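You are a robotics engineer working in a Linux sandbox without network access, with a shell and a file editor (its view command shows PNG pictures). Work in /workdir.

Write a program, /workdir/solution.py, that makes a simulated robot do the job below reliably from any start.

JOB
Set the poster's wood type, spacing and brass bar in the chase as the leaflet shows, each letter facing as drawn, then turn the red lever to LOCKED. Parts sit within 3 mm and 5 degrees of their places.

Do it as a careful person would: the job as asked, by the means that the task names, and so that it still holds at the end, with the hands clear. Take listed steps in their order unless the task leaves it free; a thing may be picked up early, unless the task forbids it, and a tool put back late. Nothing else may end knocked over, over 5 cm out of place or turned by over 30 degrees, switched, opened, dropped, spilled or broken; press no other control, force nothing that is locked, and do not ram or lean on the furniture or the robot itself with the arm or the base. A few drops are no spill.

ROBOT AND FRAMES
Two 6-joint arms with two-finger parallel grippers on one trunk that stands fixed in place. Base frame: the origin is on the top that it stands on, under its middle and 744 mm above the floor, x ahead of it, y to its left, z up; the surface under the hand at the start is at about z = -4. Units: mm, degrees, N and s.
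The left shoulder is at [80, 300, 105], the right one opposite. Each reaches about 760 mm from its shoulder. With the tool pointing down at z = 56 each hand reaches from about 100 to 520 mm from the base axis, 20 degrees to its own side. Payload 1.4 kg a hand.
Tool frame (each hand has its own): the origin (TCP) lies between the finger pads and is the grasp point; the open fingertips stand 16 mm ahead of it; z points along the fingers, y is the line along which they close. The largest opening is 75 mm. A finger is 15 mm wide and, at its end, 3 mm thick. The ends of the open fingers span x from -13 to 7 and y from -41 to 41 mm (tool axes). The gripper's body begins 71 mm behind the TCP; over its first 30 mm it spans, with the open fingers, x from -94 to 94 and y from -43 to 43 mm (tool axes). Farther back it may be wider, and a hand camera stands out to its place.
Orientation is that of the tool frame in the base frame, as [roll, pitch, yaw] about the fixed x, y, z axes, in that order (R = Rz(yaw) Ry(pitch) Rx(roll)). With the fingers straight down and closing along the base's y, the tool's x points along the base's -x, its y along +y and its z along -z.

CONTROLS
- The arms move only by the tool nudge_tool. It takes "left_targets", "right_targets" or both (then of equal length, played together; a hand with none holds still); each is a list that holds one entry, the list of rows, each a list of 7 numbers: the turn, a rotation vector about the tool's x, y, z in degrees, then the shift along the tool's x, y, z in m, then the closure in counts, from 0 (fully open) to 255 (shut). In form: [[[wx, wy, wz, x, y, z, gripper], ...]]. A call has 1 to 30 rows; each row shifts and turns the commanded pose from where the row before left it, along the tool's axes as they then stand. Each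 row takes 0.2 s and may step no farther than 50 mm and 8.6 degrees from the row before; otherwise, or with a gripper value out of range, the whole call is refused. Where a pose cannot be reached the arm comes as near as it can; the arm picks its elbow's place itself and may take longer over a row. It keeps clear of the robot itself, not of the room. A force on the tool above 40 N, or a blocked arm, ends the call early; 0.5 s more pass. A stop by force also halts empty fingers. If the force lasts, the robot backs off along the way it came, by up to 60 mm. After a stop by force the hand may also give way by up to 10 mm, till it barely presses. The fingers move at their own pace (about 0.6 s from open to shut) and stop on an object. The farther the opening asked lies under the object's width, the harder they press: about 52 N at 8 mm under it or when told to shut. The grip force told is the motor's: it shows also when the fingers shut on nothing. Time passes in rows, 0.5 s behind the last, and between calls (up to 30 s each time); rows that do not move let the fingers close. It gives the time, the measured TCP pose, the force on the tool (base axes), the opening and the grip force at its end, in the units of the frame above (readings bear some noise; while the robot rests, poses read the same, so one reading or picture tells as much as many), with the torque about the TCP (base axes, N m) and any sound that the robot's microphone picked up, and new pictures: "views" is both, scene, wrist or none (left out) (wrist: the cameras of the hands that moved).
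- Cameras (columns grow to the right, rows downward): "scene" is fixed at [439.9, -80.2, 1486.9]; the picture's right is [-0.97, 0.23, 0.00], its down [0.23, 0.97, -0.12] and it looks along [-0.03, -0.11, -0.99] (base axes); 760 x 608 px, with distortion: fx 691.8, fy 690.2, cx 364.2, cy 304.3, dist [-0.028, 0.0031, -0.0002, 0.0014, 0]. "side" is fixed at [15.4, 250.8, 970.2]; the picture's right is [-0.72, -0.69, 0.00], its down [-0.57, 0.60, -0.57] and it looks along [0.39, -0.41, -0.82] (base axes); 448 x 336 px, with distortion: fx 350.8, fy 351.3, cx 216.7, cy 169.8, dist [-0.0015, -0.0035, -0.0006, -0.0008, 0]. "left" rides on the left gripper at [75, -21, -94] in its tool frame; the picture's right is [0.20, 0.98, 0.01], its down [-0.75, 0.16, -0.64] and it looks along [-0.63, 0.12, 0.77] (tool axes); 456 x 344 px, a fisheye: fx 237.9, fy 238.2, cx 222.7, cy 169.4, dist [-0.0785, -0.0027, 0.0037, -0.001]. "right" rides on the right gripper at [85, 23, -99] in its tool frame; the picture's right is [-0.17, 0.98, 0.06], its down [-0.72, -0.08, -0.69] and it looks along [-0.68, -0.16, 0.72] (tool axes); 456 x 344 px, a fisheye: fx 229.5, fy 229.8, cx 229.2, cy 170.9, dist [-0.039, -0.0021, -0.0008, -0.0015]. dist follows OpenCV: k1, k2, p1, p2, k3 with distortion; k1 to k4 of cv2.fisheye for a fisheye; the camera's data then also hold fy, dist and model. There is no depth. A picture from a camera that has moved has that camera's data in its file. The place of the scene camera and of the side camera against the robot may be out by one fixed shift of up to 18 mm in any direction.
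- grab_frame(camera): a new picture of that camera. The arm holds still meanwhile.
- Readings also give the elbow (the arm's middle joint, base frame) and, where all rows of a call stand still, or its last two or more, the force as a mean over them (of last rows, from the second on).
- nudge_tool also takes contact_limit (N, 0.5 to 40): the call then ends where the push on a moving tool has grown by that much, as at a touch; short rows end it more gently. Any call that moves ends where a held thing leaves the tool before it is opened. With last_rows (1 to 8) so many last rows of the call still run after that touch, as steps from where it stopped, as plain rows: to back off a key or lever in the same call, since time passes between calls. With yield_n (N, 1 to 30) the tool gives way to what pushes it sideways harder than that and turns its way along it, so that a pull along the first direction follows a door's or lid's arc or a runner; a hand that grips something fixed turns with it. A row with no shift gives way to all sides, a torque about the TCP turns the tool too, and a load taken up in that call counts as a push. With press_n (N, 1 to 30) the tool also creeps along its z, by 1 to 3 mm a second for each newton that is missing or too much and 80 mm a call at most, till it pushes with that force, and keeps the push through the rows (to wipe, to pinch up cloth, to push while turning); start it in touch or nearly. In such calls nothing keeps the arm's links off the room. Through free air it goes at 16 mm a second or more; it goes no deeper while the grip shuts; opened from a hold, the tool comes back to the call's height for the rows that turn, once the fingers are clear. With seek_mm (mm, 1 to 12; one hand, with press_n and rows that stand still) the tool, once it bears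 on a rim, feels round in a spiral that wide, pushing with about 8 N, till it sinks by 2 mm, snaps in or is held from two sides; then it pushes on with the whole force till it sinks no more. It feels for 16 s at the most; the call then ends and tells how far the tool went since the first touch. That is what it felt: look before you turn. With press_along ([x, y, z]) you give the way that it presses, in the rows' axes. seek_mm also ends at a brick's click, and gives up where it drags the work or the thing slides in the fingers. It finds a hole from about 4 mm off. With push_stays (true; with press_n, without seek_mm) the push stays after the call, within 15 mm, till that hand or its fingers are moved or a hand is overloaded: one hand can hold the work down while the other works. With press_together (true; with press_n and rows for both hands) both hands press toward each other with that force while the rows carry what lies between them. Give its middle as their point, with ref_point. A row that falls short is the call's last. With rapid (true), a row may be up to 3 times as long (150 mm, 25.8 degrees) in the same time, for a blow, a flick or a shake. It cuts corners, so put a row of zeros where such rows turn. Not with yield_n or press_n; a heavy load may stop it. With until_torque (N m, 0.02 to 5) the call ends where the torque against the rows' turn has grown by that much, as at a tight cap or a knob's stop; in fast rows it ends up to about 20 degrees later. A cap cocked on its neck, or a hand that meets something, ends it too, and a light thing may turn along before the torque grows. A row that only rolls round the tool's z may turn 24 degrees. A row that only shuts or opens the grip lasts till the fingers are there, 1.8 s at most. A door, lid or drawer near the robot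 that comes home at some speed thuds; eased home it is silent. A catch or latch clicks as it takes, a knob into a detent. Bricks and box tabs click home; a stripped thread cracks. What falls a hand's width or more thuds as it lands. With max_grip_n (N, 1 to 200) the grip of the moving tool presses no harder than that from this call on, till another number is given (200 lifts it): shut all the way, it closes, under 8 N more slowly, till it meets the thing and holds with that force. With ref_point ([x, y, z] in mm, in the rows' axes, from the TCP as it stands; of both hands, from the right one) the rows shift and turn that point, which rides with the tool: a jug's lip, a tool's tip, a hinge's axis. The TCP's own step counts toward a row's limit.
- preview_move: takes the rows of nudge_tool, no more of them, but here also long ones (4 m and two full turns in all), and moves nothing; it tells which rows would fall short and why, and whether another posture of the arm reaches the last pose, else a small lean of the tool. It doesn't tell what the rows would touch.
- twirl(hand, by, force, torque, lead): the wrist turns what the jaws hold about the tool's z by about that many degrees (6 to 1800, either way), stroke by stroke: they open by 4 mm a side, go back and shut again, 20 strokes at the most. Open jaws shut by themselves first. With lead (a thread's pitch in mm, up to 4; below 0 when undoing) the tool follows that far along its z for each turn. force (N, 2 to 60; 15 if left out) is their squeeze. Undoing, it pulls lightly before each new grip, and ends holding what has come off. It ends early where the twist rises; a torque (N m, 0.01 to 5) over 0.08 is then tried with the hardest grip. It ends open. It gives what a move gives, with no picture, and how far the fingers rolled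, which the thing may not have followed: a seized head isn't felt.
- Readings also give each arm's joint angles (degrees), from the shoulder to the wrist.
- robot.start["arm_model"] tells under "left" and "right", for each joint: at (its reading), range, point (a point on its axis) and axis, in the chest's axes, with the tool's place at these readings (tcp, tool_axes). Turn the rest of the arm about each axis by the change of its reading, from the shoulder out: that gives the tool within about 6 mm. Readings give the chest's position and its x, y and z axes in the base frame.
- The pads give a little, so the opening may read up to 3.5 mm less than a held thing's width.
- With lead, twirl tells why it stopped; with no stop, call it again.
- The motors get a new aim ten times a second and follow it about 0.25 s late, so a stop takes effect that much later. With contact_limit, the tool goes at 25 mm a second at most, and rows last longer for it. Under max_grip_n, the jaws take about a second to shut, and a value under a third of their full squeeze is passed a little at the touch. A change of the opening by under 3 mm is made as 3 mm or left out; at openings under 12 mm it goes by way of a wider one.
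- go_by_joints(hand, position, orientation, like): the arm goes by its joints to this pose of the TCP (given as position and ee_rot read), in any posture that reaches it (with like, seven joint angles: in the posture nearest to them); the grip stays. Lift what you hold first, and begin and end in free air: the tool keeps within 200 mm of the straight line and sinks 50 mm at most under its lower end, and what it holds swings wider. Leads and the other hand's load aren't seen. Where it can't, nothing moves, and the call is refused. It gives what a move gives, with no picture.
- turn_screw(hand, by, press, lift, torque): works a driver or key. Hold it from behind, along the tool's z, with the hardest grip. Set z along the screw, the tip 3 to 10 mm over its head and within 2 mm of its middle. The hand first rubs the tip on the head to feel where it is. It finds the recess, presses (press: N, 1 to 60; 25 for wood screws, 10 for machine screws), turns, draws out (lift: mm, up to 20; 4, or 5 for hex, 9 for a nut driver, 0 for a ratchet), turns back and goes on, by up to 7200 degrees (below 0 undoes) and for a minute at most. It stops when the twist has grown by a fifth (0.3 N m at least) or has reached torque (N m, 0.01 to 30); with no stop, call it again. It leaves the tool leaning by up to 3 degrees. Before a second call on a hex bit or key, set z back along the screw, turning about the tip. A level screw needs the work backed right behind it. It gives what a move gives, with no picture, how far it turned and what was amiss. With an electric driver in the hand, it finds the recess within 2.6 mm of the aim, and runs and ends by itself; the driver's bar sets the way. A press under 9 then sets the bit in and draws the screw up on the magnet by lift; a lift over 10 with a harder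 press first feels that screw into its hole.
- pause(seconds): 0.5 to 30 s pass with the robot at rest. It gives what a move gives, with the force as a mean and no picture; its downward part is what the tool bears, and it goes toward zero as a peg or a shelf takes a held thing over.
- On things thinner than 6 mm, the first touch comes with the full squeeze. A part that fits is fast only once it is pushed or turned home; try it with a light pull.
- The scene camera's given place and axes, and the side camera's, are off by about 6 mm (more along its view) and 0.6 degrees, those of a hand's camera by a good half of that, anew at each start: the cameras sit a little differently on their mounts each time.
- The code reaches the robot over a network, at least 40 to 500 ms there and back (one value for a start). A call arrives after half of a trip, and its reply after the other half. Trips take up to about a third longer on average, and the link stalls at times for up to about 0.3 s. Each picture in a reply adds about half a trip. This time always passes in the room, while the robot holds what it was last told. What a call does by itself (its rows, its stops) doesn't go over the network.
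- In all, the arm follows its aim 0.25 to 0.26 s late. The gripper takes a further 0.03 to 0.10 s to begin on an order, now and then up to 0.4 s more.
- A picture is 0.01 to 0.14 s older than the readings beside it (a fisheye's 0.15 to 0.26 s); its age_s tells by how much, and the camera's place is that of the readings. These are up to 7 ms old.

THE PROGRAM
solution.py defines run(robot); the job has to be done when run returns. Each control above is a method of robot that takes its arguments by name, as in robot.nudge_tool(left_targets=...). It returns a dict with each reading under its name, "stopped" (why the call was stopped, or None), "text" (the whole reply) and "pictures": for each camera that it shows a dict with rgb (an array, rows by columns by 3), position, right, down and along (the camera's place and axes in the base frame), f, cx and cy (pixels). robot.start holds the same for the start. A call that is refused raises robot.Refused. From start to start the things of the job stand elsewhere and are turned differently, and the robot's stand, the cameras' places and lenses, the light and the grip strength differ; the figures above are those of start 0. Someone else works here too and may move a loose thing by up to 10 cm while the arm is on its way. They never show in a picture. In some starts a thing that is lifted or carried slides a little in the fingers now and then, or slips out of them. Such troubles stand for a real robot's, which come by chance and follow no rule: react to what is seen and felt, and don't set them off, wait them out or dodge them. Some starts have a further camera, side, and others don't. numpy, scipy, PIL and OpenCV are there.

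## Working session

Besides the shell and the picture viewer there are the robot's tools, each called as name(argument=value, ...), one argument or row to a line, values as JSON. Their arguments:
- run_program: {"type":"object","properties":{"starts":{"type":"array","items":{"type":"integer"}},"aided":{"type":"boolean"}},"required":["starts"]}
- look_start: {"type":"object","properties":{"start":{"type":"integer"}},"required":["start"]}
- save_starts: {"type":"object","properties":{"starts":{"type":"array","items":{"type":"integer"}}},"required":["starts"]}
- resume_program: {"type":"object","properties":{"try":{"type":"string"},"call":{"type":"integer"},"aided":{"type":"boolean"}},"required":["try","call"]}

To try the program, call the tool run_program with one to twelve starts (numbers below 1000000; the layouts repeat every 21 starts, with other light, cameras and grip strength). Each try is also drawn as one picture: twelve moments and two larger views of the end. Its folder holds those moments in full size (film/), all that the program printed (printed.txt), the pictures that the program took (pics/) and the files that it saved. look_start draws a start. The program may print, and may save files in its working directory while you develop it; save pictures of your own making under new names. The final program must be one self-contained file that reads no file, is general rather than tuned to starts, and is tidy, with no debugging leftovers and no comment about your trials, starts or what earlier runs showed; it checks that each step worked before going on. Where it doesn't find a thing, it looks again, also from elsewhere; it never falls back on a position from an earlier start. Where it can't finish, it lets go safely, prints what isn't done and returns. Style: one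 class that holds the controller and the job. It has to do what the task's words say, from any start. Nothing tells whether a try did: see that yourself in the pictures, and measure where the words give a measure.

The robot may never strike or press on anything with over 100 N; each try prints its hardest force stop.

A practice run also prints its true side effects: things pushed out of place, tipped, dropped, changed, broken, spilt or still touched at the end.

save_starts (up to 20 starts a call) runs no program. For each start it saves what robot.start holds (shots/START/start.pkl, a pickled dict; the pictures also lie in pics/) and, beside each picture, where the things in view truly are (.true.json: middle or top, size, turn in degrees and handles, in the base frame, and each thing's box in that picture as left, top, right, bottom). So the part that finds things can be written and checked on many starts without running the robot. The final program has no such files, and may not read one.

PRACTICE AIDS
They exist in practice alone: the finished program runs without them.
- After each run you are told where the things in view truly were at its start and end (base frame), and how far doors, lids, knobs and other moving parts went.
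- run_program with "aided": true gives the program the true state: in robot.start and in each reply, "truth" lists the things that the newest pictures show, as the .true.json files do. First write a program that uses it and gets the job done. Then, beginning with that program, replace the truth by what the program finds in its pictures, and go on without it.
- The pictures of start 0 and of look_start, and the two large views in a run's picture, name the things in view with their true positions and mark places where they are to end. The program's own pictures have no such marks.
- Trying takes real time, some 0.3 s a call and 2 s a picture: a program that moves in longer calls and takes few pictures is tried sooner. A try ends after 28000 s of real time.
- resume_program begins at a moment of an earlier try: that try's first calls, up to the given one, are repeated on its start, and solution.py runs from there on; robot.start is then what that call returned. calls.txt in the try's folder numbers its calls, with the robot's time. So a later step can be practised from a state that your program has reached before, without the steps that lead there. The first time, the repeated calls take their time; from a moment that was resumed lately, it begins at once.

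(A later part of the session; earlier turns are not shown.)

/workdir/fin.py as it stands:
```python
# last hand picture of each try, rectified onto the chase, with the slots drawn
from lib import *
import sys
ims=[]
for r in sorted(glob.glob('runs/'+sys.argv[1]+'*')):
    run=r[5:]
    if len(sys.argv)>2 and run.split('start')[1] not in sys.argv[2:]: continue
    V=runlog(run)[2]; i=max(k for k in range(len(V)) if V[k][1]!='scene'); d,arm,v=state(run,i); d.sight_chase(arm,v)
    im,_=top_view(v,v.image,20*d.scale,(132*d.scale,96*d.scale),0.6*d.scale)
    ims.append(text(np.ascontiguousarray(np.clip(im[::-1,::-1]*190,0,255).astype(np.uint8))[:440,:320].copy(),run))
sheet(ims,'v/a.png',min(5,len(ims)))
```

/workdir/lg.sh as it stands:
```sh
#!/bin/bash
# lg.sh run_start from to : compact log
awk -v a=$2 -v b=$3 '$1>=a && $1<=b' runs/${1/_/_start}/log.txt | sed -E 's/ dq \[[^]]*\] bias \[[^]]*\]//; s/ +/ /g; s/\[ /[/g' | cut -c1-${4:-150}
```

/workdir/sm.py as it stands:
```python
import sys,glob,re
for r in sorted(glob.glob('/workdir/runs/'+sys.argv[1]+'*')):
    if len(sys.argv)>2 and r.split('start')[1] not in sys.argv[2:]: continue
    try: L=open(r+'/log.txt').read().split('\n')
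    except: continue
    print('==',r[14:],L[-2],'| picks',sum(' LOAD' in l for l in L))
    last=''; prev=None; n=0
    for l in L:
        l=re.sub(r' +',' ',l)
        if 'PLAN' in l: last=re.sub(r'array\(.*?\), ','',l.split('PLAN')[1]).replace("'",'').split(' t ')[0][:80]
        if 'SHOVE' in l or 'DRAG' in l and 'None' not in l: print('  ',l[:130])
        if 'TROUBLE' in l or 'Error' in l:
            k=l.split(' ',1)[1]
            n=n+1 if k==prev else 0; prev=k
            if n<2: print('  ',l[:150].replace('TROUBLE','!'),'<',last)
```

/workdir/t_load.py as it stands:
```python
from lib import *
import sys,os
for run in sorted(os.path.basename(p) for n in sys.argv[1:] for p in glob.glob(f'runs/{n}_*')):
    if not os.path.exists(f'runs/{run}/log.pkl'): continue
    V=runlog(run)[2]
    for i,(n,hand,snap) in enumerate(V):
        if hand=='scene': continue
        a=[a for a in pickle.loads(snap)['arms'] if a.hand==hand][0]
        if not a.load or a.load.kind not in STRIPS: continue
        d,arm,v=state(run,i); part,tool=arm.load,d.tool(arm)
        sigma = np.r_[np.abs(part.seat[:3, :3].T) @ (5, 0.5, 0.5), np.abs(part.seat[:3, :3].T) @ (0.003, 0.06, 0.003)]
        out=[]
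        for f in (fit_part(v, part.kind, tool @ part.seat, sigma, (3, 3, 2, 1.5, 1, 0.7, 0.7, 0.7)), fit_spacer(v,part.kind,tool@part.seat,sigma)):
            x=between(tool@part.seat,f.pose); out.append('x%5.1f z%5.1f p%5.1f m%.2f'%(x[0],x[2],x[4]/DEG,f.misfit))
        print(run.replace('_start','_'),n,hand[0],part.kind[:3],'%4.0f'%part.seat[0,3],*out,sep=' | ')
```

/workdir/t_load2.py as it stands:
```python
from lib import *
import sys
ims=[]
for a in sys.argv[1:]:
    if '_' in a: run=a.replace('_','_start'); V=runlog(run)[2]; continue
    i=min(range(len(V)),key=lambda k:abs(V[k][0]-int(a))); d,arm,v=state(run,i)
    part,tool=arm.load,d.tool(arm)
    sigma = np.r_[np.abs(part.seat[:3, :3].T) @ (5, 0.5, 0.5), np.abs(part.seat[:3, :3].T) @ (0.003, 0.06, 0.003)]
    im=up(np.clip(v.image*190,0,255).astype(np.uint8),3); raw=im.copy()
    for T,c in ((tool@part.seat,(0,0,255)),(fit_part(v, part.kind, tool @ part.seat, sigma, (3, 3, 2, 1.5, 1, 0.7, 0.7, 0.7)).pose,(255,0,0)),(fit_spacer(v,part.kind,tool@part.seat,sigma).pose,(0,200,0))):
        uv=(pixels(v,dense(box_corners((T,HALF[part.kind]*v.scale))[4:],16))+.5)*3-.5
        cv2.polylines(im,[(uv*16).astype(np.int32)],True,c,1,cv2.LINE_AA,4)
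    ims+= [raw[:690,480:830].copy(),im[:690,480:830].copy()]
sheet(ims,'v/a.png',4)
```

run_program(
  starts=[11,12,13,14,15,16,17,18,19,20],
)

```text
start 11: the program ran to its end; ended at 1657 s after 981 calls; force stops 0; side effects: none; picture: runs/022_start11/film.png
truly, at the start (base frame, mm): poster letter p middle [490.0, -31.0, 9.0], turned 9.0 degrees; poster letter r middle [135.0, -70.0, 9.0], turned -79.0 degrees; poster letter i middle [281.0, 319.0, 9.0], turned -166.0 degrees; poster letter n middle [305.0, -423.0, 9.0], turned -41.0 degrees; poster letter t middle [447.0, -276.0, 9.0], turned 57.0 degrees; narrow spacing block middle [219.0, 335.0, 4.0], turned -150.0 degrees; reglet strip middle [469.0, 218.0, 4.0], turned -90.0 degrees; poster letter f middle [295.0, 93.0, 9.0], turned 44.0 degrees; poster letter a middle [370.0, 222.0, 9.0], turned -14.0 degrees; poster letter i middle [137.0, 262.0, 9.0], turned -151.0 degrees; poster letter r middle [409.0, 271.0, 9.0], turned 87.0 degrees; wide spacing block middle [184.0, 134.0, 4.0], turned -126.0 degrees; reglet strip middle [139.0, -568.0, 4.0], turned -12.0 degrees; poster letter m middle [192.0, -331.0, 9.0], turned 153.0 degrees; poster letter a middle [380.0, -231.0, 9.0], turned -27.0 degrees; poster letter y middle [271.0, -249.0, 9.0], turned -29.0 degrees
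truly, at the end (base frame, mm): poster letter p middle [408.0, -147.0, 14.0], turned -95.0 degrees; poster letter r middle [411.0, -118.0, 14.0], turned -95.0 degrees; poster letter i middle [357.0, -88.0, 14.0], turned 85.0 degrees; poster letter n middle [415.0, -69.0, 14.0], turned 85.0 degrees; poster letter t middle [418.0, -37.0, 14.0], turned -95.0 degrees; narrow spacing block middle [306.0, -30.0, 10.0], turned 85.0 degrees; reglet strip middle [386.0, -80.0, 10.0], turned 85.0 degrees; poster letter f middle [352.0, -143.0, 14.0], turned -95.0 degrees; poster letter a middle [300.0, -90.0, 14.0], turned -95.0 degrees; poster letter i middle [413.0, -94.0, 14.0], turned 85.0 degrees; poster letter r middle [359.0, -65.0, 14.0], turned -95.0 degrees; wide spacing block middle [363.0, -25.0, 10.0], turned 85.0 degrees; reglet strip middle [330.0, -75.0, 10.0], turned -95.0 degrees; poster letter m middle [297.0, -129.0, 14.0], turned -95.0 degrees; poster letter a middle [355.0, -113.0, 14.0], turned -95.0 degrees; poster letter y middle [303.0, -56.0, 14.0], turned -95.0 degrees

start 12: the program ran to its end; ended at 1465 s after 960 calls; force stops 0; side effects: none; picture: runs/022_start12/film.png
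truly, at the start (base frame, mm): poster letter p middle [216.0, 398.0, 2.0], turned 76.0 degrees; poster letter r middle [80.0, 169.0, 2.0], turned -52.0 degrees; poster letter i middle [314.0, 88.0, 2.0], turned -146.0 degrees; poster letter n middle [148.0, 107.0, 2.0], turned 107.0 degrees; poster letter t middle [194.0, 3.0, 2.0], turned 64.0 degrees; narrow spacing block middle [339.0, 47.0, -2.0], turned 111.0 degrees; reglet strip middle [359.0, -141.0, -2.0], turned -77.0 degrees; poster letter f middle [508.0, -69.0, 2.0], turned 51.0 degrees; poster letter a middle [211.0, -230.0, 2.0], turned -154.0 degrees; poster letter i middle [256.0, 586.0, 2.0], turned -106.0 degrees; poster letter r middle [203.0, -73.0, 2.0], turned -120.0 degrees; wide spacing block middle [433.0, 476.0, -2.0], turned 165.0 degrees; reglet strip middle [432.0, 56.0, -2.0], turned 104.0 degrees; poster letter m middle [130.0, -107.0, 2.0], turned -111.0 degrees; poster letter a middle [297.0, 496.0, 2.0], turned 179.0 degrees; poster letter y middle [221.0, 487.0, 2.0], turned 34.0 degrees
truly, at the end (base frame, mm): poster letter p middle [432.0, 222.0, 6.0], turned -77.0 degrees; poster letter r middle [426.0, 248.0, 6.0], turned -77.0 degrees; poster letter i middle [421.0, 269.0, 6.0], turned 103.0 degrees; poster letter n middle [416.0, 292.0, 6.0], turned -77.0 degrees; poster letter t middle [409.0, 320.0, 6.0], turned -77.0 degrees; narrow spacing block middle [308.0, 294.0, 2.0], turned -77.0 degrees; reglet strip middle [342.0, 262.0, 2.0], turned -77.0 degrees; poster letter f middle [381.0, 208.0, 6.0], turned -77.0 degrees; poster letter a middle [321.0, 240.0, 6.0], turned -77.0 degrees; poster letter i middle [370.0, 258.0, 6.0], turned 103.0 degrees; poster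 letter r middle [365.0, 279.0, 6.0], turned -77.0 degrees; wide spacing block middle [357.0, 315.0, 2.0], turned -77.0 degrees; reglet strip middle [393.0, 272.0, 2.0], turned -77.0 degrees; poster letter m middle [329.0, 204.0, 6.0], turned -77.0 degrees; poster letter a middle [375.0, 235.0, 6.0], turned -77.0 degrees; poster letter y middle [313.0, 272.0, 6.0], turned -77.0 degrees

start 13: the program ran to its end; ended at 1835 s after 1227 calls; force stops 0; side effects: none; picture: runs/022_start13/film.png
truly, at the start (base frame, mm): poster letter p middle [75.0, 158.0, 6.0], turned -150.0 degrees; poster letter r middle [115.0, 75.0, 6.0], turned 57.0 degrees; poster letter i middle [220.0, -140.0, 6.0], turned 14.0 degrees; poster letter n middle [347.0, -358.0, 6.0], turned -66.0 degrees; poster letter t middle [369.0, 167.0, 6.0], turned 104.0 degrees; narrow spacing block middle [60.0, -151.0, 2.0], turned 116.0 degrees; reglet strip middle [418.0, 258.0, 2.0], turned -87.0 degrees; poster letter f middle [324.0, 306.0, 6.0], turned 175.0 degrees; poster letter a middle [477.0, 162.0, 6.0], turned 88.0 degrees; poster letter i middle [376.0, 234.0, 6.0], turned -156.0 degrees; poster letter r middle [414.0, -270.0, 6.0], turned 171.0 degrees; wide spacing block middle [193.0, 181.0, 2.0], turned -16.0 degrees; reglet strip middle [371.0, -152.0, 2.0], turned -98.0 degrees; poster letter m middle [302.0, -111.0, 6.0], turned -136.0 degrees; poster letter a middle [149.0, -38.0, 6.0], turned 12.0 degrees; poster letter y middle [376.0, 419.0, 6.0], turned -50.0 degrees
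truly, at the end (base frame, mm): poster letter p middle [419.0, -29.0, 11.0], turned -88.0 degrees; poster letter r middle [418.0, 1.0, 11.0], turned -88.0 degrees; poster letter i middle [417.0, 23.0, 11.0], turned -88.0 degrees; poster letter n middle [416.0, 47.0, 11.0], turned 92.0 degrees; poster letter t middle [415.0, 78.0, 11.0], turned -88.0 degrees; narrow spacing block middle [414.0, 101.0, 7.0], turned 92.0 degrees; reglet strip middle [334.0, 32.0, 7.0], turned 92.0 degrees; poster letter f middle [364.0, -32.0, 11.0], turned -88.0 degrees; poster letter a middle [308.0, 14.0, 11.0], turned -88.0 degrees; poster letter i middle [362.0, 22.0, 11.0], turned 92.0 degrees; poster letter r middle [361.0, 45.0, 11.0], turned -88.0 degrees; wide spacing block middle [360.0, 84.0, 7.0], turned -88.0 degrees; reglet strip middle [389.0, 34.0, 7.0], turned -88.0 degrees; poster letter m middle [309.0, -24.0, 11.0], turned -88.0 degrees; poster letter a middle [363.0, -2.0, 11.0], turned -88.0 degrees; poster letter y middle [306.0, 47.0, 11.0], turned -88.0 degrees

start 14: the program ran to its end; ended at 1819 s after 1134 calls; force stops 0; side effects: none; picture: runs/022_start14/film.png
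truly, at the start (base frame, mm): poster letter p middle [300.0, -453.0, 11.0], turned 38.0 degrees; poster letter r middle [205.0, 267.0, 11.0], turned 1.0 degrees; poster letter i middle [489.0, 141.0, 11.0], turned 109.0 degrees; poster letter n middle [86.0, -43.0, 11.0], turned -173.0 degrees; poster letter t middle [137.0, 36.0, 11.0], turned -128.0 degrees; narrow spacing block middle [403.0, -290.0, 7.0], turned 89.0 degrees; reglet strip middle [165.0, -295.0, 7.0], turned 64.0 degrees; poster letter f middle [303.0, 57.0, 11.0], turned -33.0 degrees; poster letter a middle [212.0, -500.0, 11.0], turned 74.0 degrees; poster letter i middle [120.0, -411.0, 11.0], turned -109.0 degrees; poster letter r middle [78.0, 49.0, 11.0], turned 167.0 degrees; wide spacing block middle [268.0, 165.0, 7.0], turned 95.0 degrees; reglet strip middle [461.0, -272.0, 7.0], turned -104.0 degrees; poster letter m middle [275.0, -272.0, 11.0], turned -92.0 degrees; poster letter a middle [311.0, 322.0, 11.0], turned -172.0 degrees; poster letter y middle [433.0, -492.0, 11.0], turned -135.0 degrees
truly, at the end (base frame, mm): poster letter p middle [413.0, -166.0, 17.0], turned -96.0 degrees; poster letter r middle [362.0, -80.0, 17.0], turned -96.0 degrees; poster letter i middle [418.0, -112.0, 17.0], turned 84.0 degrees; poster letter n middle [420.0, -86.0, 17.0], turned -96.0 degrees; poster letter t middle [424.0, -53.0, 17.0], turned -96.0 degrees; narrow spacing block middle [426.0, -27.0, 12.0], turned 84.0 degrees; reglet strip middle [331.0, -91.0, 12.0], turned -96.0 degrees; poster letter f middle [354.0, -162.0, 17.0], turned -96.0 degrees; poster letter a middle [300.0, -106.0, 17.0], turned -96.0 degrees; poster letter i middle [360.0, -104.0, 17.0], turned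 84.0 degrees; poster letter r middle [416.0, -136.0, 17.0], turned -96.0 degrees; wide spacing block middle [366.0, -39.0, 12.0], turned 84.0 degrees; reglet strip middle [390.0, -97.0, 12.0], turned -96.0 degrees; poster letter m middle [296.0, -146.0, 17.0], turned -96.0 degrees; poster letter a middle [357.0, -131.0, 17.0], turned -96.0 degrees; poster letter y middle [304.0, -70.0, 17.0], turned -96.0 degrees

start 15: the program ran to its end; ended at 1982 s after 1633 calls; force stops 0; side effects: none; picture: runs/022_start15/film.png
truly, at the start (base frame, mm): poster letter p middle [489.0, -165.0, 4.0], turned -9.0 degrees; poster letter r middle [143.0, 56.0, 4.0], turned 100.0 degrees; poster letter i middle [263.0, -102.0, 4.0], turned 68.0 degrees; poster letter n middle [89.0, -160.0, 4.0], turned -64.0 degrees; poster letter t middle [80.0, -55.0, 4.0], turned -173.0 degrees; narrow spacing block middle [268.0, -198.0, 0.0], turned -147.0 degrees; reglet strip middle [406.0, 347.0, 0.0], turned -122.0 degrees; poster letter f middle [189.0, 165.0, 4.0], turned -78.0 degrees; poster letter a middle [168.0, 431.0, 4.0], turned -164.0 degrees; poster letter i middle [158.0, -253.0, 4.0], turned -177.0 degrees; poster letter r middle [482.0, 275.0, 4.0], turned 111.0 degrees; wide spacing block middle [412.0, 254.0, 0.0], turned 82.0 degrees; reglet strip middle [431.0, -215.0, 0.0], turned -90.0 degrees; poster letter m middle [350.0, -317.0, 4.0], turned 0.0 degrees; poster letter a middle [321.0, 307.0, 4.0], turned 6.0 degrees; poster letter y middle [222.0, 369.0, 4.0], turned -66.0 degrees
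truly, at the end (base frame, mm): poster letter p middle [426.0, -36.0, 10.0], turned -91.0 degrees; poster letter r middle [427.0, -5.0, 10.0], turned -91.0 degrees; poster letter i middle [427.0, 18.0, 10.0], turned 89.0 degrees; poster letter n middle [428.0, 44.0, 10.0], turned 89.0 degrees; poster letter t middle [428.0, 76.0, 10.0], turned -91.0 degrees; narrow spacing block middle [313.0, 75.0, 5.0], turned -91.0 degrees; reglet strip middle [341.0, 32.0, 5.0], turned 89.0 degrees; poster letter f middle [368.0, -37.0, 10.0], turned -91.0 degrees; poster letter a middle [312.0, 14.0, 10.0], turned -91.0 degrees; poster letter i middle [370.0, 20.0, 10.0], turned 89.0 degrees; poster letter r middle [370.0, 44.0, 10.0], turned -91.0 degrees; wide spacing block middle [371.0, 85.0, 5.0], turned -91.0 degrees; reglet strip middle [399.0, 30.0, 5.0], turned -91.0 degrees; poster letter m middle [311.0, -26.0, 10.0], turned -91.0 degrees; poster letter a middle [369.0, -6.0, 10.0], turned -91.0 degrees; poster letter y middle [312.0, 49.0, 10.0], turned -91.0 degrees

start 16: the program ran to its end; ended at 1762 s after 1144 calls; force stops 0; side effects: none; picture: runs/022_start16/film.png
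truly, at the start (base frame, mm): poster letter p middle [388.0, -132.0, 7.0], turned 174.0 degrees; poster letter r middle [250.0, 49.0, 7.0], turned -14.0 degrees; poster letter i middle [100.0, 546.0, 7.0], turned 158.0 degrees; poster letter n middle [444.0, 474.0, 7.0], turned -148.0 degrees; poster letter t middle [128.0, 228.0, 7.0], turned -116.0 degrees; narrow spacing block middle [356.0, 410.0, 2.0], turned 53.0 degrees; reglet strip middle [168.0, 431.0, 2.0], turned -36.0 degrees; poster letter f middle [338.0, 610.0, 7.0], turned 154.0 degrees; poster letter a middle [126.0, 36.0, 7.0], turned -73.0 degrees; poster letter i middle [237.0, 514.0, 7.0], turned -176.0 degrees; poster letter r middle [171.0, -176.0, 7.0], turned -118.0 degrees; wide spacing block middle [323.0, 58.0, 2.0], turned 127.0 degrees; reglet strip middle [345.0, -190.0, 2.0], turned 107.0 degrees; poster letter m middle [105.0, 153.0, 7.0], turned 165.0 degrees; poster letter a middle [354.0, -70.0, 7.0], turned -156.0 degrees; poster letter y middle [307.0, 536.0, 7.0], turned 42.0 degrees
truly, at the end (base frame, mm): poster letter p middle [414.0, 170.0, 12.0], turned -89.0 degrees; poster letter r middle [413.0, 200.0, 12.0], turned -89.0 degrees; poster letter i middle [354.0, 225.0, 12.0], turned -89.0 degrees; poster letter n middle [413.0, 250.0, 12.0], turned 91.0 degrees; poster letter t middle [412.0, 283.0, 12.0], turned -89.0 degrees; narrow spacing block middle [295.0, 278.0, 8.0], turned -89.0 degrees; reglet strip middle [384.0, 235.0, 8.0], turned 91.0 degrees; poster letter f middle [355.0, 166.0, 12.0], turned -89.0 degrees; poster letter a middle [355.0, 198.0, 12.0], turned -89.0 degrees; poster letter i middle [413.0, 224.0, 12.0], turned 91.0 degrees;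 poster letter r middle [354.0, 249.0, 12.0], turned -89.0 degrees; wide spacing block middle [353.0, 290.0, 8.0], turned -89.0 degrees; reglet strip middle [325.0, 234.0, 8.0], turned -89.0 degrees; poster letter m middle [297.0, 175.0, 12.0], turned -89.0 degrees; poster letter a middle [296.0, 217.0, 12.0], turned -89.0 degrees; poster letter y middle [296.0, 252.0, 12.0], turned -89.0 degrees

start 17: the program ran to its end; ended at 1441 s after 813 calls; force stops 0; side effects: none; picture: runs/022_start17/film.png
truly, at the start (base frame, mm): poster letter p middle [168.0, -657.0, 2.0], turned -105.0 degrees; poster letter r middle [221.0, -524.0, 2.0], turned 84.0 degrees; poster letter i middle [119.0, -454.0, 2.0], turned 81.0 degrees; poster letter n middle [230.0, -648.0, 2.0], turned -89.0 degrees; poster letter t middle [60.0, 83.0, 2.0], turned 50.0 degrees; narrow spacing block middle [167.0, -182.0, -2.0], turned -162.0 degrees; reglet strip middle [352.0, -361.0, -2.0], turned 1.0 degrees; poster letter f middle [307.0, -522.0, 2.0], turned -162.0 degrees; poster letter a middle [180.0, -98.0, 2.0], turned 124.0 degrees; poster letter i middle [136.0, 31.0, 2.0], turned 88.0 degrees; poster letter r middle [351.0, -705.0, 2.0], turned 50.0 degrees; wide spacing block middle [158.0, -272.0, -2.0], turned 162.0 degrees; reglet strip middle [420.0, -548.0, -2.0], turned -117.0 degrees; poster letter m middle [359.0, 77.0, 2.0], turned -82.0 degrees; poster letter a middle [211.0, -443.0, 2.0], turned -143.0 degrees; poster letter y middle [270.0, 12.0, 2.0], turned 174.0 degrees
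truly, at the end (base frame, mm): poster letter p middle [417.0, -282.0, 6.0], turned -87.0 degrees; poster letter r middle [416.0, -255.0, 6.0], turned -87.0 degrees; poster letter i middle [414.0, -235.0, 6.0], turned -87.0 degrees; poster letter n middle [413.0, -212.0, 6.0], turned -87.0 degrees; poster letter t middle [411.0, -184.0, 6.0], turned -87.0 degrees; narrow spacing block middle [309.0, -191.0, 2.0], turned 93.0 degrees; reglet strip middle [388.0, -226.0, 2.0], turned 93.0 degrees; poster letter f middle [366.0, -287.0, 6.0], turned -87.0 degrees; poster letter a middle [364.0, -260.0, 6.0], turned -87.0 degrees; poster letter i middle [363.0, -237.0, 6.0], turned -87.0 degrees; poster letter r middle [362.0, -216.0, 6.0], turned -87.0 degrees; wide spacing block middle [360.0, -179.0, 2.0], turned -87.0 degrees; reglet strip middle [337.0, -229.0, 2.0], turned 93.0 degrees; poster letter m middle [314.0, -282.0, 6.0], turned -87.0 degrees; poster letter a middle [312.0, -245.0, 6.0], turned -87.0 degrees; poster letter y middle [310.0, -214.0, 6.0], turned -87.0 degrees

start 18: the program ran to its end; ended at 1572 s after 1013 calls; force stops 0; side effects: none; picture: runs/022_start18/film.png
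truly, at the start (base frame, mm): poster letter p middle [203.0, -135.0, 4.0], turned -23.0 degrees; poster letter r middle [69.0, 99.0, 4.0], turned -26.0 degrees; poster letter i middle [171.0, 336.0, 4.0], turned 39.0 degrees; poster letter n middle [330.0, 326.0, 4.0], turned -70.0 degrees; poster letter t middle [230.0, -55.0, 4.0], turned 64.0 degrees; narrow spacing block middle [362.0, 230.0, 0.0], turned 132.0 degrees; reglet strip middle [420.0, 366.0, 0.0], turned 92.0 degrees; poster letter f middle [368.0, 487.0, 4.0], turned -43.0 degrees; poster letter a middle [311.0, 249.0, 4.0], turned 107.0 degrees; poster letter i middle [80.0, -70.0, 4.0], turned 84.0 degrees; poster letter r middle [337.0, -98.0, 4.0], turned 106.0 degrees; wide spacing block middle [261.0, -229.0, 0.0], turned 38.0 degrees; reglet strip middle [226.0, -381.0, 0.0], turned -178.0 degrees; poster letter m middle [237.0, 351.0, 4.0], turned 88.0 degrees; poster letter a middle [195.0, -206.0, 4.0], turned -23.0 degrees; poster letter y middle [127.0, 149.0, 4.0], turned -74.0 degrees
truly, at the end (base frame, mm): poster letter p middle [387.0, 31.0, 9.0], turned -93.0 degrees; poster letter r middle [338.0, 106.0, 9.0], turned -93.0 degrees; poster letter i middle [390.0, 80.0, 9.0], turned -93.0 degrees; poster letter n middle [391.0, 104.0, 9.0], turned 87.0 degrees; poster letter t middle [392.0, 133.0, 9.0], turned -93.0 degrees; narrow spacing block middle [394.0, 156.0, 5.0], turned -93.0 degrees; reglet strip middle [364.0, 92.0, 5.0], turned -93.0 degrees; poster letter f middle [334.0, 31.0, 9.0], turned -93.0 degrees; poster letter a middle [335.0, 59.0, 9.0], turned -93.0 degrees; poster letter i middle [336.0, 84.0, 9.0], turned 87.0 degrees; poster letter r middle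 [388.0, 58.0, 9.0], turned -93.0 degrees; wide spacing block middle [340.0, 144.0, 5.0], turned 87.0 degrees; reglet strip middle [310.0, 94.0, 5.0], turned -93.0 degrees; poster letter m middle [281.0, 42.0, 9.0], turned -93.0 degrees; poster letter a middle [283.0, 80.0, 9.0], turned -93.0 degrees; poster letter y middle [284.0, 113.0, 9.0], turned -93.0 degrees

start 19: the program ran to its end; ended at 1576 s after 1145 calls; force stops 0; side effects: none; picture: runs/022_start19/film.png
truly, at the start (base frame, mm): poster letter p middle [309.0, 335.0, 5.0], turned -122.0 degrees; poster letter r middle [311.0, -427.0, 5.0], turned -146.0 degrees; poster letter i middle [150.0, -54.0, 5.0], turned 93.0 degrees; poster letter n middle [436.0, 275.0, 5.0], turned 125.0 degrees; poster letter t middle [491.0, -256.0, 5.0], turned -127.0 degrees; narrow spacing block middle [421.0, -145.0, 1.0], turned -108.0 degrees; reglet strip middle [399.0, 387.0, 1.0], turned 178.0 degrees; poster letter f middle [254.0, -314.0, 5.0], turned 92.0 degrees; poster letter a middle [289.0, -112.0, 5.0], turned -64.0 degrees; poster letter i middle [231.0, 378.0, 5.0], turned -115.0 degrees; poster letter r middle [347.0, 193.0, 5.0], turned 10.0 degrees; wide spacing block middle [159.0, 24.0, 1.0], turned -86.0 degrees; reglet strip middle [361.0, -340.0, 1.0], turned 16.0 degrees; poster letter m middle [355.0, -176.0, 5.0], turned 56.0 degrees; poster letter a middle [86.0, -140.0, 5.0], turned 104.0 degrees; poster letter y middle [201.0, -370.0, 5.0], turned 7.0 degrees
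truly, at the end (base frame, mm): poster letter p middle [436.0, -24.0, 10.0], turned -86.0 degrees; poster letter r middle [381.0, 42.0, 10.0], turned -86.0 degrees; poster letter i middle [433.0, 23.0, 10.0], turned 94.0 degrees; poster letter n middle [432.0, 46.0, 10.0], turned 94.0 degrees; poster letter t middle [430.0, 74.0, 10.0], turned -86.0 degrees; narrow spacing block middle [328.0, 65.0, 6.0], turned -86.0 degrees; reglet strip middle [407.0, 32.0, 6.0], turned 94.0 degrees; poster letter f middle [385.0, -30.0, 10.0], turned -86.0 degrees; poster letter a middle [384.0, -3.0, 10.0], turned -86.0 degrees; poster letter i middle [382.0, 21.0, 10.0], turned 94.0 degrees; poster letter r middle [435.0, 2.0, 10.0], turned -86.0 degrees; wide spacing block middle [378.0, 78.0, 6.0], turned -86.0 degrees; reglet strip middle [356.0, 28.0, 6.0], turned 94.0 degrees; poster letter m middle [334.0, -24.0, 10.0], turned -86.0 degrees; poster letter a middle [331.0, 11.0, 10.0], turned -86.0 degrees; poster letter y middle [329.0, 42.0, 10.0], turned -86.0 degrees

start 20: the program ran to its end; ended at 1386 s after 1150 calls; force stops 0; side effects: none; picture: runs/022_start20/film.png
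truly, at the start (base frame, mm): poster letter p middle [239.0, 31.0, 10.0], turned 129.0 degrees; poster letter r middle [143.0, 380.0, 10.0], turned -155.0 degrees; poster letter i middle [139.0, 445.0, 10.0], turned -170.0 degrees; poster letter n middle [292.0, 73.0, 10.0], turned -115.0 degrees; poster letter t middle [447.0, -173.0, 10.0], turned -140.0 degrees; narrow spacing block middle [389.0, 458.0, 6.0], turned -15.0 degrees; reglet strip middle [318.0, 390.0, 6.0], turned 155.0 degrees; poster letter f middle [307.0, 601.0, 10.0], turned 36.0 degrees; poster letter a middle [52.0, 103.0, 10.0], turned 48.0 degrees; poster letter i middle [230.0, -244.0, 10.0], turned 38.0 degrees; poster letter r middle [373.0, 566.0, 10.0], turned -133.0 degrees; wide spacing block middle [-9.0, -108.0, 6.0], turned -2.0 degrees; reglet strip middle [220.0, -172.0, 6.0], turned -25.0 degrees; poster letter m middle [223.0, -55.0, 10.0], turned -97.0 degrees; poster letter a middle [230.0, 532.0, 10.0], turned 94.0 degrees; poster letter y middle [461.0, 453.0, 10.0], turned 156.0 degrees
truly, at the end (base frame, mm): poster letter p middle [418.0, 144.0, 15.0], turned -95.0 degrees; poster letter r middle [367.0, 230.0, 15.0], turned -95.0 degrees; poster letter i middle [424.0, 199.0, 15.0], turned 85.0 degrees; poster letter n middle [426.0, 225.0, 15.0], turned 85.0 degrees; poster letter t middle [429.0, 258.0, 15.0], turned -95.0 degrees; narrow spacing block middle [312.0, 266.0, 11.0], turned -95.0 degrees; reglet strip middle [395.0, 213.0, 11.0], turned -95.0 degrees; poster letter f middle [360.0, 147.0, 15.0], turned -95.0 degrees; poster letter a middle [363.0, 179.0, 15.0], turned -95.0 degrees; poster letter i middle [365.0, 205.0, 15.0], turned -95.0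 degrees; poster letter r middle [421.0, 175.0, 15.0], turned -95.0 degrees; wide spacing block middle [371.0, 271.0, 11.0], turned -95.0 degrees; reglet strip middle [337.0, 219.0, 11.0], turned 85.0 degrees; poster letter m middle [302.0, 164.0, 15.0], turned -95.0 degrees; poster letter a middle [306.0, 205.0, 15.0], turned -95.0 degrees; poster letter y middle [309.0, 240.0, 15.0], turned -95.0 degrees
```

```bash
cd /workdir && export OMP_NUM_THREADS=1 && cp -r src old/src_022 && python3 sm.py 022 | sed -E 's/ +/ /g; s/array//g' | cut -c1-135; python3 fin.py 022
```

```text
== 022_start11 981 time 1470 in calls 1225 sim 1656.7 | picks 28
 444 ! the I has slid too far in the fingers < I (-72.9 386.7 6.3 y19.6 t0.0) (left, 0, 0, 10, 1.0, False) 0.1s
 491 ! something is in the left hand's way < R (58.9 350.4 6.3 y92.5 t0.0) (left, 0, 0, 10, 1.0, False) 0.1s
== 022_start12 960 time 1358 in calls 1102 sim 1464.8 | picks 23
 57 ! the narrow is not where it was < narrow (-15.1 165.6 1.8 y134.2 t0.0) (left, 0, 0, 0, 0.0, False) 1.3s
 871 ! the bar does not go down < bar (116.5 269.9 1.8 y166.7 t0.0) (left, 2, 0, 0, 0.9, False) 0.0s
== 022_start13 1227 time 1531 in calls 1269 sim 1834.8 | picks 25
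 519 ! the left arm fell short < P (-243.3 135.1 6.1 y-149.6 t0.0) (left, 0, 0, 10, 2.3, False) 19.5s
 1128 ! the bar has slid too far in the fingers < bar (-59.3 -378.8 1.9 y128.6 t0.0) (right, 2, 0, 0, 0.9, False) 0.0s
== 022_start14 1134 time 1521 in calls 1267 sim 1818.5 | picks 24
 469 ! the A is not where it was < A (-101.0 151.2 6.5 y149.9 t0.0) (right, 2, 0, 0, 0.0, False) 0.3s
== 022_start15 1633 time 1657 in calls 1379 sim 1981.5 | picks 26
 149 ! the T is not where it was < T (-246.2 -90.8 6.4 y-171.3 t0.0) (left, 2, 0, -20, 2.8, False) 27.5s
 1002 ! stopped in row 6 (left hand): the held thing left the tool; the commanded pose is now the measured one < wide (77.5 222.5 2.0 y
== 022_start16 1144 time 1562 in calls 1219 sim 1761.7 | picks 23
 148 SHOVE T (-184.2 -3.2 6.5 y-117.0 t0.0) ('left', ([ 73.13, -70.76, -58.4 ]), '(-187.6 -39.8 13.9 y1.6 t34.1)', ([ 5.5
 164 SHOVE T (-181.0 52.0 6.5 y-96.4 t0.0) ('left', ([ 75.51, -15.53, -58.61]), '(-174.9 86.2 13.8 y38.5 t17.7)', ([ -5.9
 247 SHOVE T (-191.4 -7.6 6.5 y-97.6 t0.0) ('left', ([ 66.05, -75.19, -58.37]), '(-197.1 -41.3 13.4 y-19.3 t31.8)', ([16.
 258 SHOVE T (-179.8 39.6 6.5 y-101.8 t0.0) ('left', ([ 76.9 , -27.9 , -58.57]), '(-172.4 74.1 13.8 y61.8 t26.5)', ([ -4.
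 351 SHOVE T (-180.7 -32.0 6.5 y-83.0 t0.0) ('right', ([ 77.14, 500.53, -58.31]), '(-166.4 1.3 15.5 y58.4 t24.8)', ([-23.
 972 ! the A does not go down < A (35.8 -301.5 6.5 y-157.3 t0.0) (left, 0, 0, -10, 1.0, False) 0.1s
== 022_start17 813 time 1335 in calls 1068 sim 1440.5 | picks 20
 61 ! the narrow is not where it was < narrow (-154.8 58.7 1.8 y15.7 t0.0) (right, 0, 0, 0, 0.0, False) 12.1s
== 022_start18 1013 time 1329 in calls 1099 sim 1571.8 | picks 20
== 022_start19 1145 time 1432 in calls 1161 sim 1576.1 | picks 26
 1050 ! the bar has slid too far in the fingers < bar (-57.0 -292.8 1.8 y161.1 t0.0) (right, 2, 0, 0, 0.9, False) 0.1s
== 022_start20 1150 time 1291 in calls 1054 sim 1386.2 | picks 22
 230 ! the left arm fell short < R (-192.4 142.6 6.5 y-149.6 t0.0) (left, 1, 0, -28, 4.7, (25.0 -175.0 6.5 y-0.0
```

View /workdir/v/a.png

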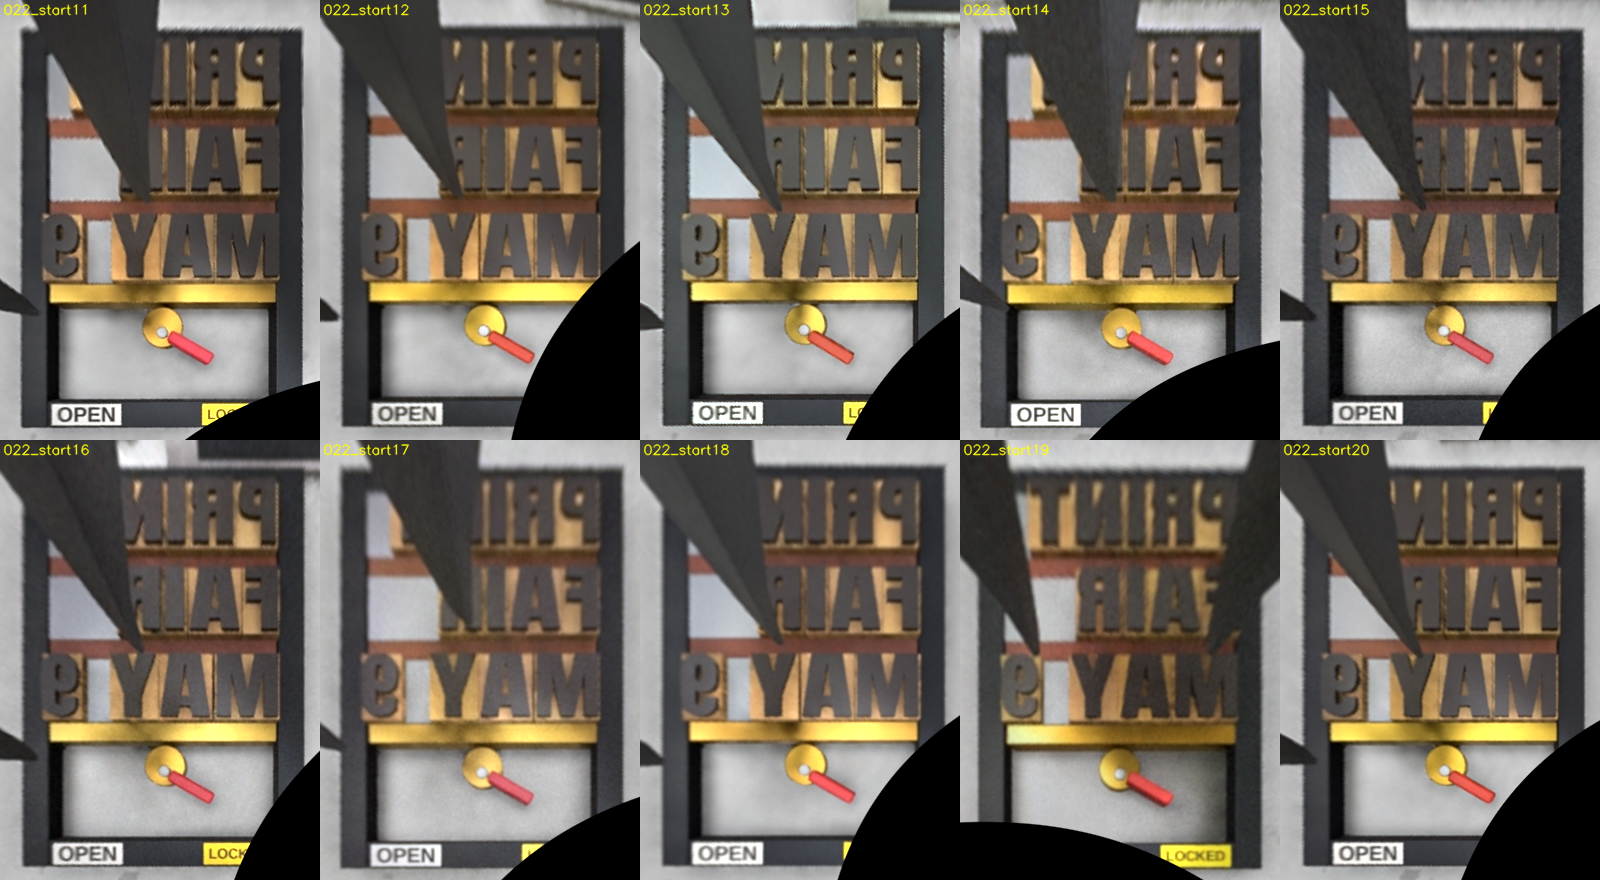

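```bash
cd /workdir && export OMP_NUM_THREADS=1 && sed -i 's/fit_spacer/fit_metal/g' t_load.py t_load2.py && python3 t_load.py 021 022 | grep bar; ./lg.sh 022_12 864 872 120 | grep -v "look\|edges"; echo; ./lg.sh 022_11 474 492 120 | grep -v "look\|edges"; echo; ./lg.sh 022_16 964 973 120 | grep -v "look\|edges"; python3 t_load2.py 022_13 1126 022_19 1048
```

```text
021_24 | 743 | r | bar |  -13 | x -0.9 z  1.9 p -2.0 m0.17 | x -1.1 z  1.2 p -0.5 m0.10
021_25 | 776 | r | bar |  -23 | x -1.2 z -0.2 p  0.7 m0.28 | x -1.2 z  0.0 p -0.1 m0.04
021_28 | 659 | r | bar |   21 | x -3.9 z -1.5 p-11.8 m0.25 | x  0.0 z -0.7 p  0.1 m0.01
021_30 | 658 | r | bar |   23 | x-13.9 z -0.4 p  1.7 m0.13 | x  5.2 z  0.3 p  1.4 m0.01
022_11 | 830 | r | bar |   22 | x -1.0 z -0.1 p -1.5 m0.21 | x -0.5 z -0.5 p  1.6 m0.02
022_12 | 865 | l | bar |   21 | x -2.8 z -0.2 p -1.3 m0.28 | x -0.3 z -0.3 p -0.2 m0.05
022_12 | 876 | l | bar |   21 | x -4.6 z -0.0 p -1.2 m0.15 | x  0.4 z -0.3 p -1.8 m0.03
022_12 | 892 | l | bar |   22 | x -1.3 z -0.8 p -1.1 m0.21 | x -0.3 z -0.6 p -2.9 m0.03
022_13 | 1128 | r | bar |   23 | x -0.3 z -0.8 p  1.7 m0.22 | x  5.5 z -0.4 p  6.8 m0.03
022_13 | 1133 | r | bar |   28 | x  1.0 z -2.6 p -1.6 m0.15 | x  1.0 z -1.7 p -1.3 m0.02
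022_13 | 1149 | r | bar |   23 | x -0.9 z  0.1 p -2.2 m0.21 | x  1.1 z -0.2 p  0.4 m0.02
022_14 | 1051 | l | bar |  -12 | x -2.8 z  0.4 p -1.7 m0.08 | x -2.8 z -0.2 p -1.0 m0.03
022_15 | 1554 | r | bar |   23 | x -0.5 z  0.3 p -0.3 m0.25 | x  1.0 z -0.5 p  1.9 m0.01
022_16 | 1066 | l | bar |   23 | x  1.5 z -0.4 p -1.0 m0.14 | x  0.6 z -0.6 p -1.5 m0.03
022_17 | 744 | r | bar |  -14 | x  1.4 z -1.6 p  0.5 m0.20 | x  1.6 z -0.8 p -0.4 m0.08
022_18 | 824 | r | bar |  -21 | x -0.2 z  0.1 p  0.1 m0.32 | x -0.1 z  0.0 p -1.6 m0.03
022_19 | 1050 | r | bar |   22 | x  1.7 z -0.2 p -0.4 m0.25 | x -4.5 z -0.3 p  4.1 m0.05
022_19 | 1055 | r | bar |   18 | x -6.5 z -3.6 p -8.2 m0.13 | x -0.1 z -0.2 p  0.1 m0.04
022_19 | 1070 | r | bar |   22 | x  2.4 z -0.2 p -2.1 m0.27 | x  0.8 z -0.4 p  2.3 m0.02
022_20 | 1031 | l | bar |   23 | x -0.7 z  1.9 p  0.2 m0.15 | x -0.4 z  0.2 p  0.5 m0.02
864 mv l 23 (-64.9 74.9 67.0 y90.0 t6.9) [-1.25 1.12 2.2 ] e133 w 11.5 [1.3, 1.3, -1.0] 
865 mv l 2 T (-64.9 74.6 67.0 y89.8 t6.8) [-0.01 -0.1 0.02] e133 w 11.5 [2.2, 1.6, -0.9] 
865 LOAD bar [-211.58 180.95 -75.15] [6.02 -5.21 -102.21] mis 0.15 hue 0.09 shown 1.00 ok w -0.5
866 mv l 7 (-49.9 28.9 56.0 y89.7 t6.9) [-1.14 0.8 -0.78] e130 w 11.5 [-1.7, 1.3, -2.7] 
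867 mv l 3 (-49.6 28.8 38.7 y89.9 t7.0) [-0.81 0.89 -0.01] e133 w 11.5 [-0.3, 0.1, -0.4] 
868 mv l 1 (-49.4 28.5 38.7 y89.9 t7.1) [-0.59 0.64 -0.04] e133 w 11.5 [1.6, 0.1, -1.8] 
869 mv l 2 T (-48.8 27.9 34.5 y90.3 t6.9) [-0.05 0.05 0.74] e134 w 11.5 [-0.2, 1.4, -1.6] 
870 mv l 5 T (-47.7 19.2 35.3 y90.2 t6.6) [-1.42 11.14 -0.96] e133 w 11.5 [-2.7, 5.9, -1.6] 
871 mv l 10 T (-48.3 20.5 27.2 y90.3 t0.6) [-1.89 6. 10.33] e137 w 11.5 [-2.1, 3.2, 10.1] 
871 TROUBLE the bar does not go down
872 mv l 1 T (-48.5 21.1 27.9 y90.4 t0.5) [-0.27 0.66 0.69] e137 w 11.5 [1.6, 0.0, -2.2] 

475 mv l 41 (57.1 345.5 65.5 y91.8 t9.8) [-1.78 -3.46 1.23] e97 w 59.0 [4.1, 0.2, 0.9] 
476 mv l 2 T (57.0 345.8 65.3 y91.9 t9.8) [-0.13 0.29 -0.19] e97 w 59.0 [3.5, -1.2, 1.2] 
476 refit R [3.67 -0.22 -1.05] [0.46 2.32 0.79] mis 0.04 hue 0.07 shown 1.00 ok
476 refit A [0.98 -0.5 1.52] [-2.08 -1.35 1.9 ] mis 0.03 hue 0.04 shown 1.00 ok
476 take_in 10 gone new
476 INSPECT R (58.9 350.4 6.3 y93.3 t0.0) fix [-0.06 -3.68 1.05]
477 mv l 4 (60.0 347.5 41.6 y93.0 t9.7) [1.06 -1.61 1.32] e100 w 59.0 [0.2, -0.5, 0.9] 
478 mv l 3 (59.6 347.6 21.7 y93.2 t9.9) [0.64 -1.81 -0.51] e103 w 59.0 [1.1, 0.1, 0.7] 
479 mv l 1 (59.3 347.9 21.9 y93.4 t10.0) [0.32 -1.32 -0.39] e103 w 59.0 [2.4, 0.7, -0.5] 
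480 mv l 3 T (59.3 348.2 21.8 y93.4 t10.0) [0.03 0.7 -0.1 ] e103 w 42.2 [2.5, 0.0, 0.8] 
481 mv l 6 (59.6 349.4 68.1 y93.5 t10.0) [0.31 1.22 -1.24] e95 w 42.2 [-0.9, -0.9, -1.4] 
484 mv l 40 (-72.9 0.6 69.7 y-89.0 t10.1) [2.94 -0.54 0.34] e75 w 42.2 [-1.1, 3.6, -1.2] 
485 mv l 2 T (-73.2 0.6 68.8 y-89.2 t10.1) [-0.29 -0.01 -0.9 ] e76 w 42.2 [-1.5, 2.0, -1.2] 
485 LOAD R [-2.19 -0.24 4.7 ] [-0.12 -0.29 0.06] mis 0.13 hue 0.15 shown 0.87 ok w -1.0
486 mv l 14 (27.4 27.6 56.2 y-90.0 t9.2) [0.24 0.31 -0.45] e59 w 42.2 [-4.2, 3.2, -1.3] 
487 mv l 4 (28.1 27.2 43.8 y-90.1 t10.4) [-0.01 -1.08 18.12] e65 w 42.2 [1.2, -1.4, 12.3] 
488 mv l 3 (28.6 27.3 43.6 y-89.9 t10.7) [0.47 -1.03 17.89] e65 w 42.2 [1.5, -1.4, 11.3] 
489 mv l 3 (28.6 27.0 43.5 y-89.9 t10.9) [0.49 -1.33 17.87] e65 w 42.2 [1.2, -0.7, 11.0] 
490 mv l 3 (28.3 26.6 43.2 y-90.1 t10.9) [-0.51 -2.31 17.55] e65 w 42.2 [0.8, 1.1, 9.9] 
491 mv l 3 (28.8 26.9 43.5 y-90.0 t11.0) [1.29 -0.84 17.87] e65 w 42.2 [-0.1, 1.0, 9.6] 
491 TROUBLE something is in the left hand's way
492 mv l 1 T (29.0 26.8 44.8 y-90.0 t11.1) [0.29 0.01 1.29] e65 w 42.2 [0.2, -0.8, 4.3] 

964 mv l 2 T (-59.3 -40.3 70.7 y-90.7 t10.3) [-0.1 0.1 0. ] e116 w 44.0 [1.7, -2.4, 0.0] 
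964 LOAD A [-0.52 -0.3 8.04] [0.33 3.58 -0.67] mis 0.17 hue 0.17 shown 0.86 ok w -0.7
965 mv l 5 (-28.7 -23.3 52.4 y-90.0 t6.8) [0.32 -0.69 -1.55] e117 w 44.0 [-0.2, -0.2, 1.1] 
966 mv l 4 (-29.6 -22.2 27.1 y-90.0 t6.8) [-0.62 0.43 4.17] e121 w 44.0 [-0.2, 0.2, 5.7] 
967 mv l 1 (-29.6 -22.1 27.1 y-90.0 t6.8) [-0.61 0.53 4.17] e121 w 44.0 [-0.3, -1.3, 5.8] 
968 mv l 1 (-29.6 -22.1 27.1 y-90.0 t6.8) [-0.61 0.53 4.17] e121 w 44.0 [-0.2, -1.1, 6.7] 
969 mv l 1 (-29.4 -22.0 27.0 y-90.0 t6.9) [-0.42 0.63 4.06] e121 w 44.0 [-2.4, -0.7, 10.6] 
970 mv l 1 (-29.6 -22.1 26.9 y-90.1 t6.8) [-0.59 0.58 3.95] e121 w 44.0 [0.1, -2.3, 8.5] 
971 mv l 3 T (-28.1 -16.8 27.4 y-89.9 t7.6) [0.47 -9.44 3.34] e121 w 44.0 [-0.1, -7.9, 12.1] 
972 mv l 5 T (-28.3 -16.8 27.2 y-90.0 t7.5) [0.33 -4.87 11.76] e121 w 44.0 [-0.5, -4.7, 15.9] 
972 TROUBLE the A does not go down
973 mv l 1 T (-28.7 -16.8 27.3 y-90.1 t7.4) [-0.4 0.11 0.11] e122 w 44.0 [1.3, -3.1, 4.3] 
```

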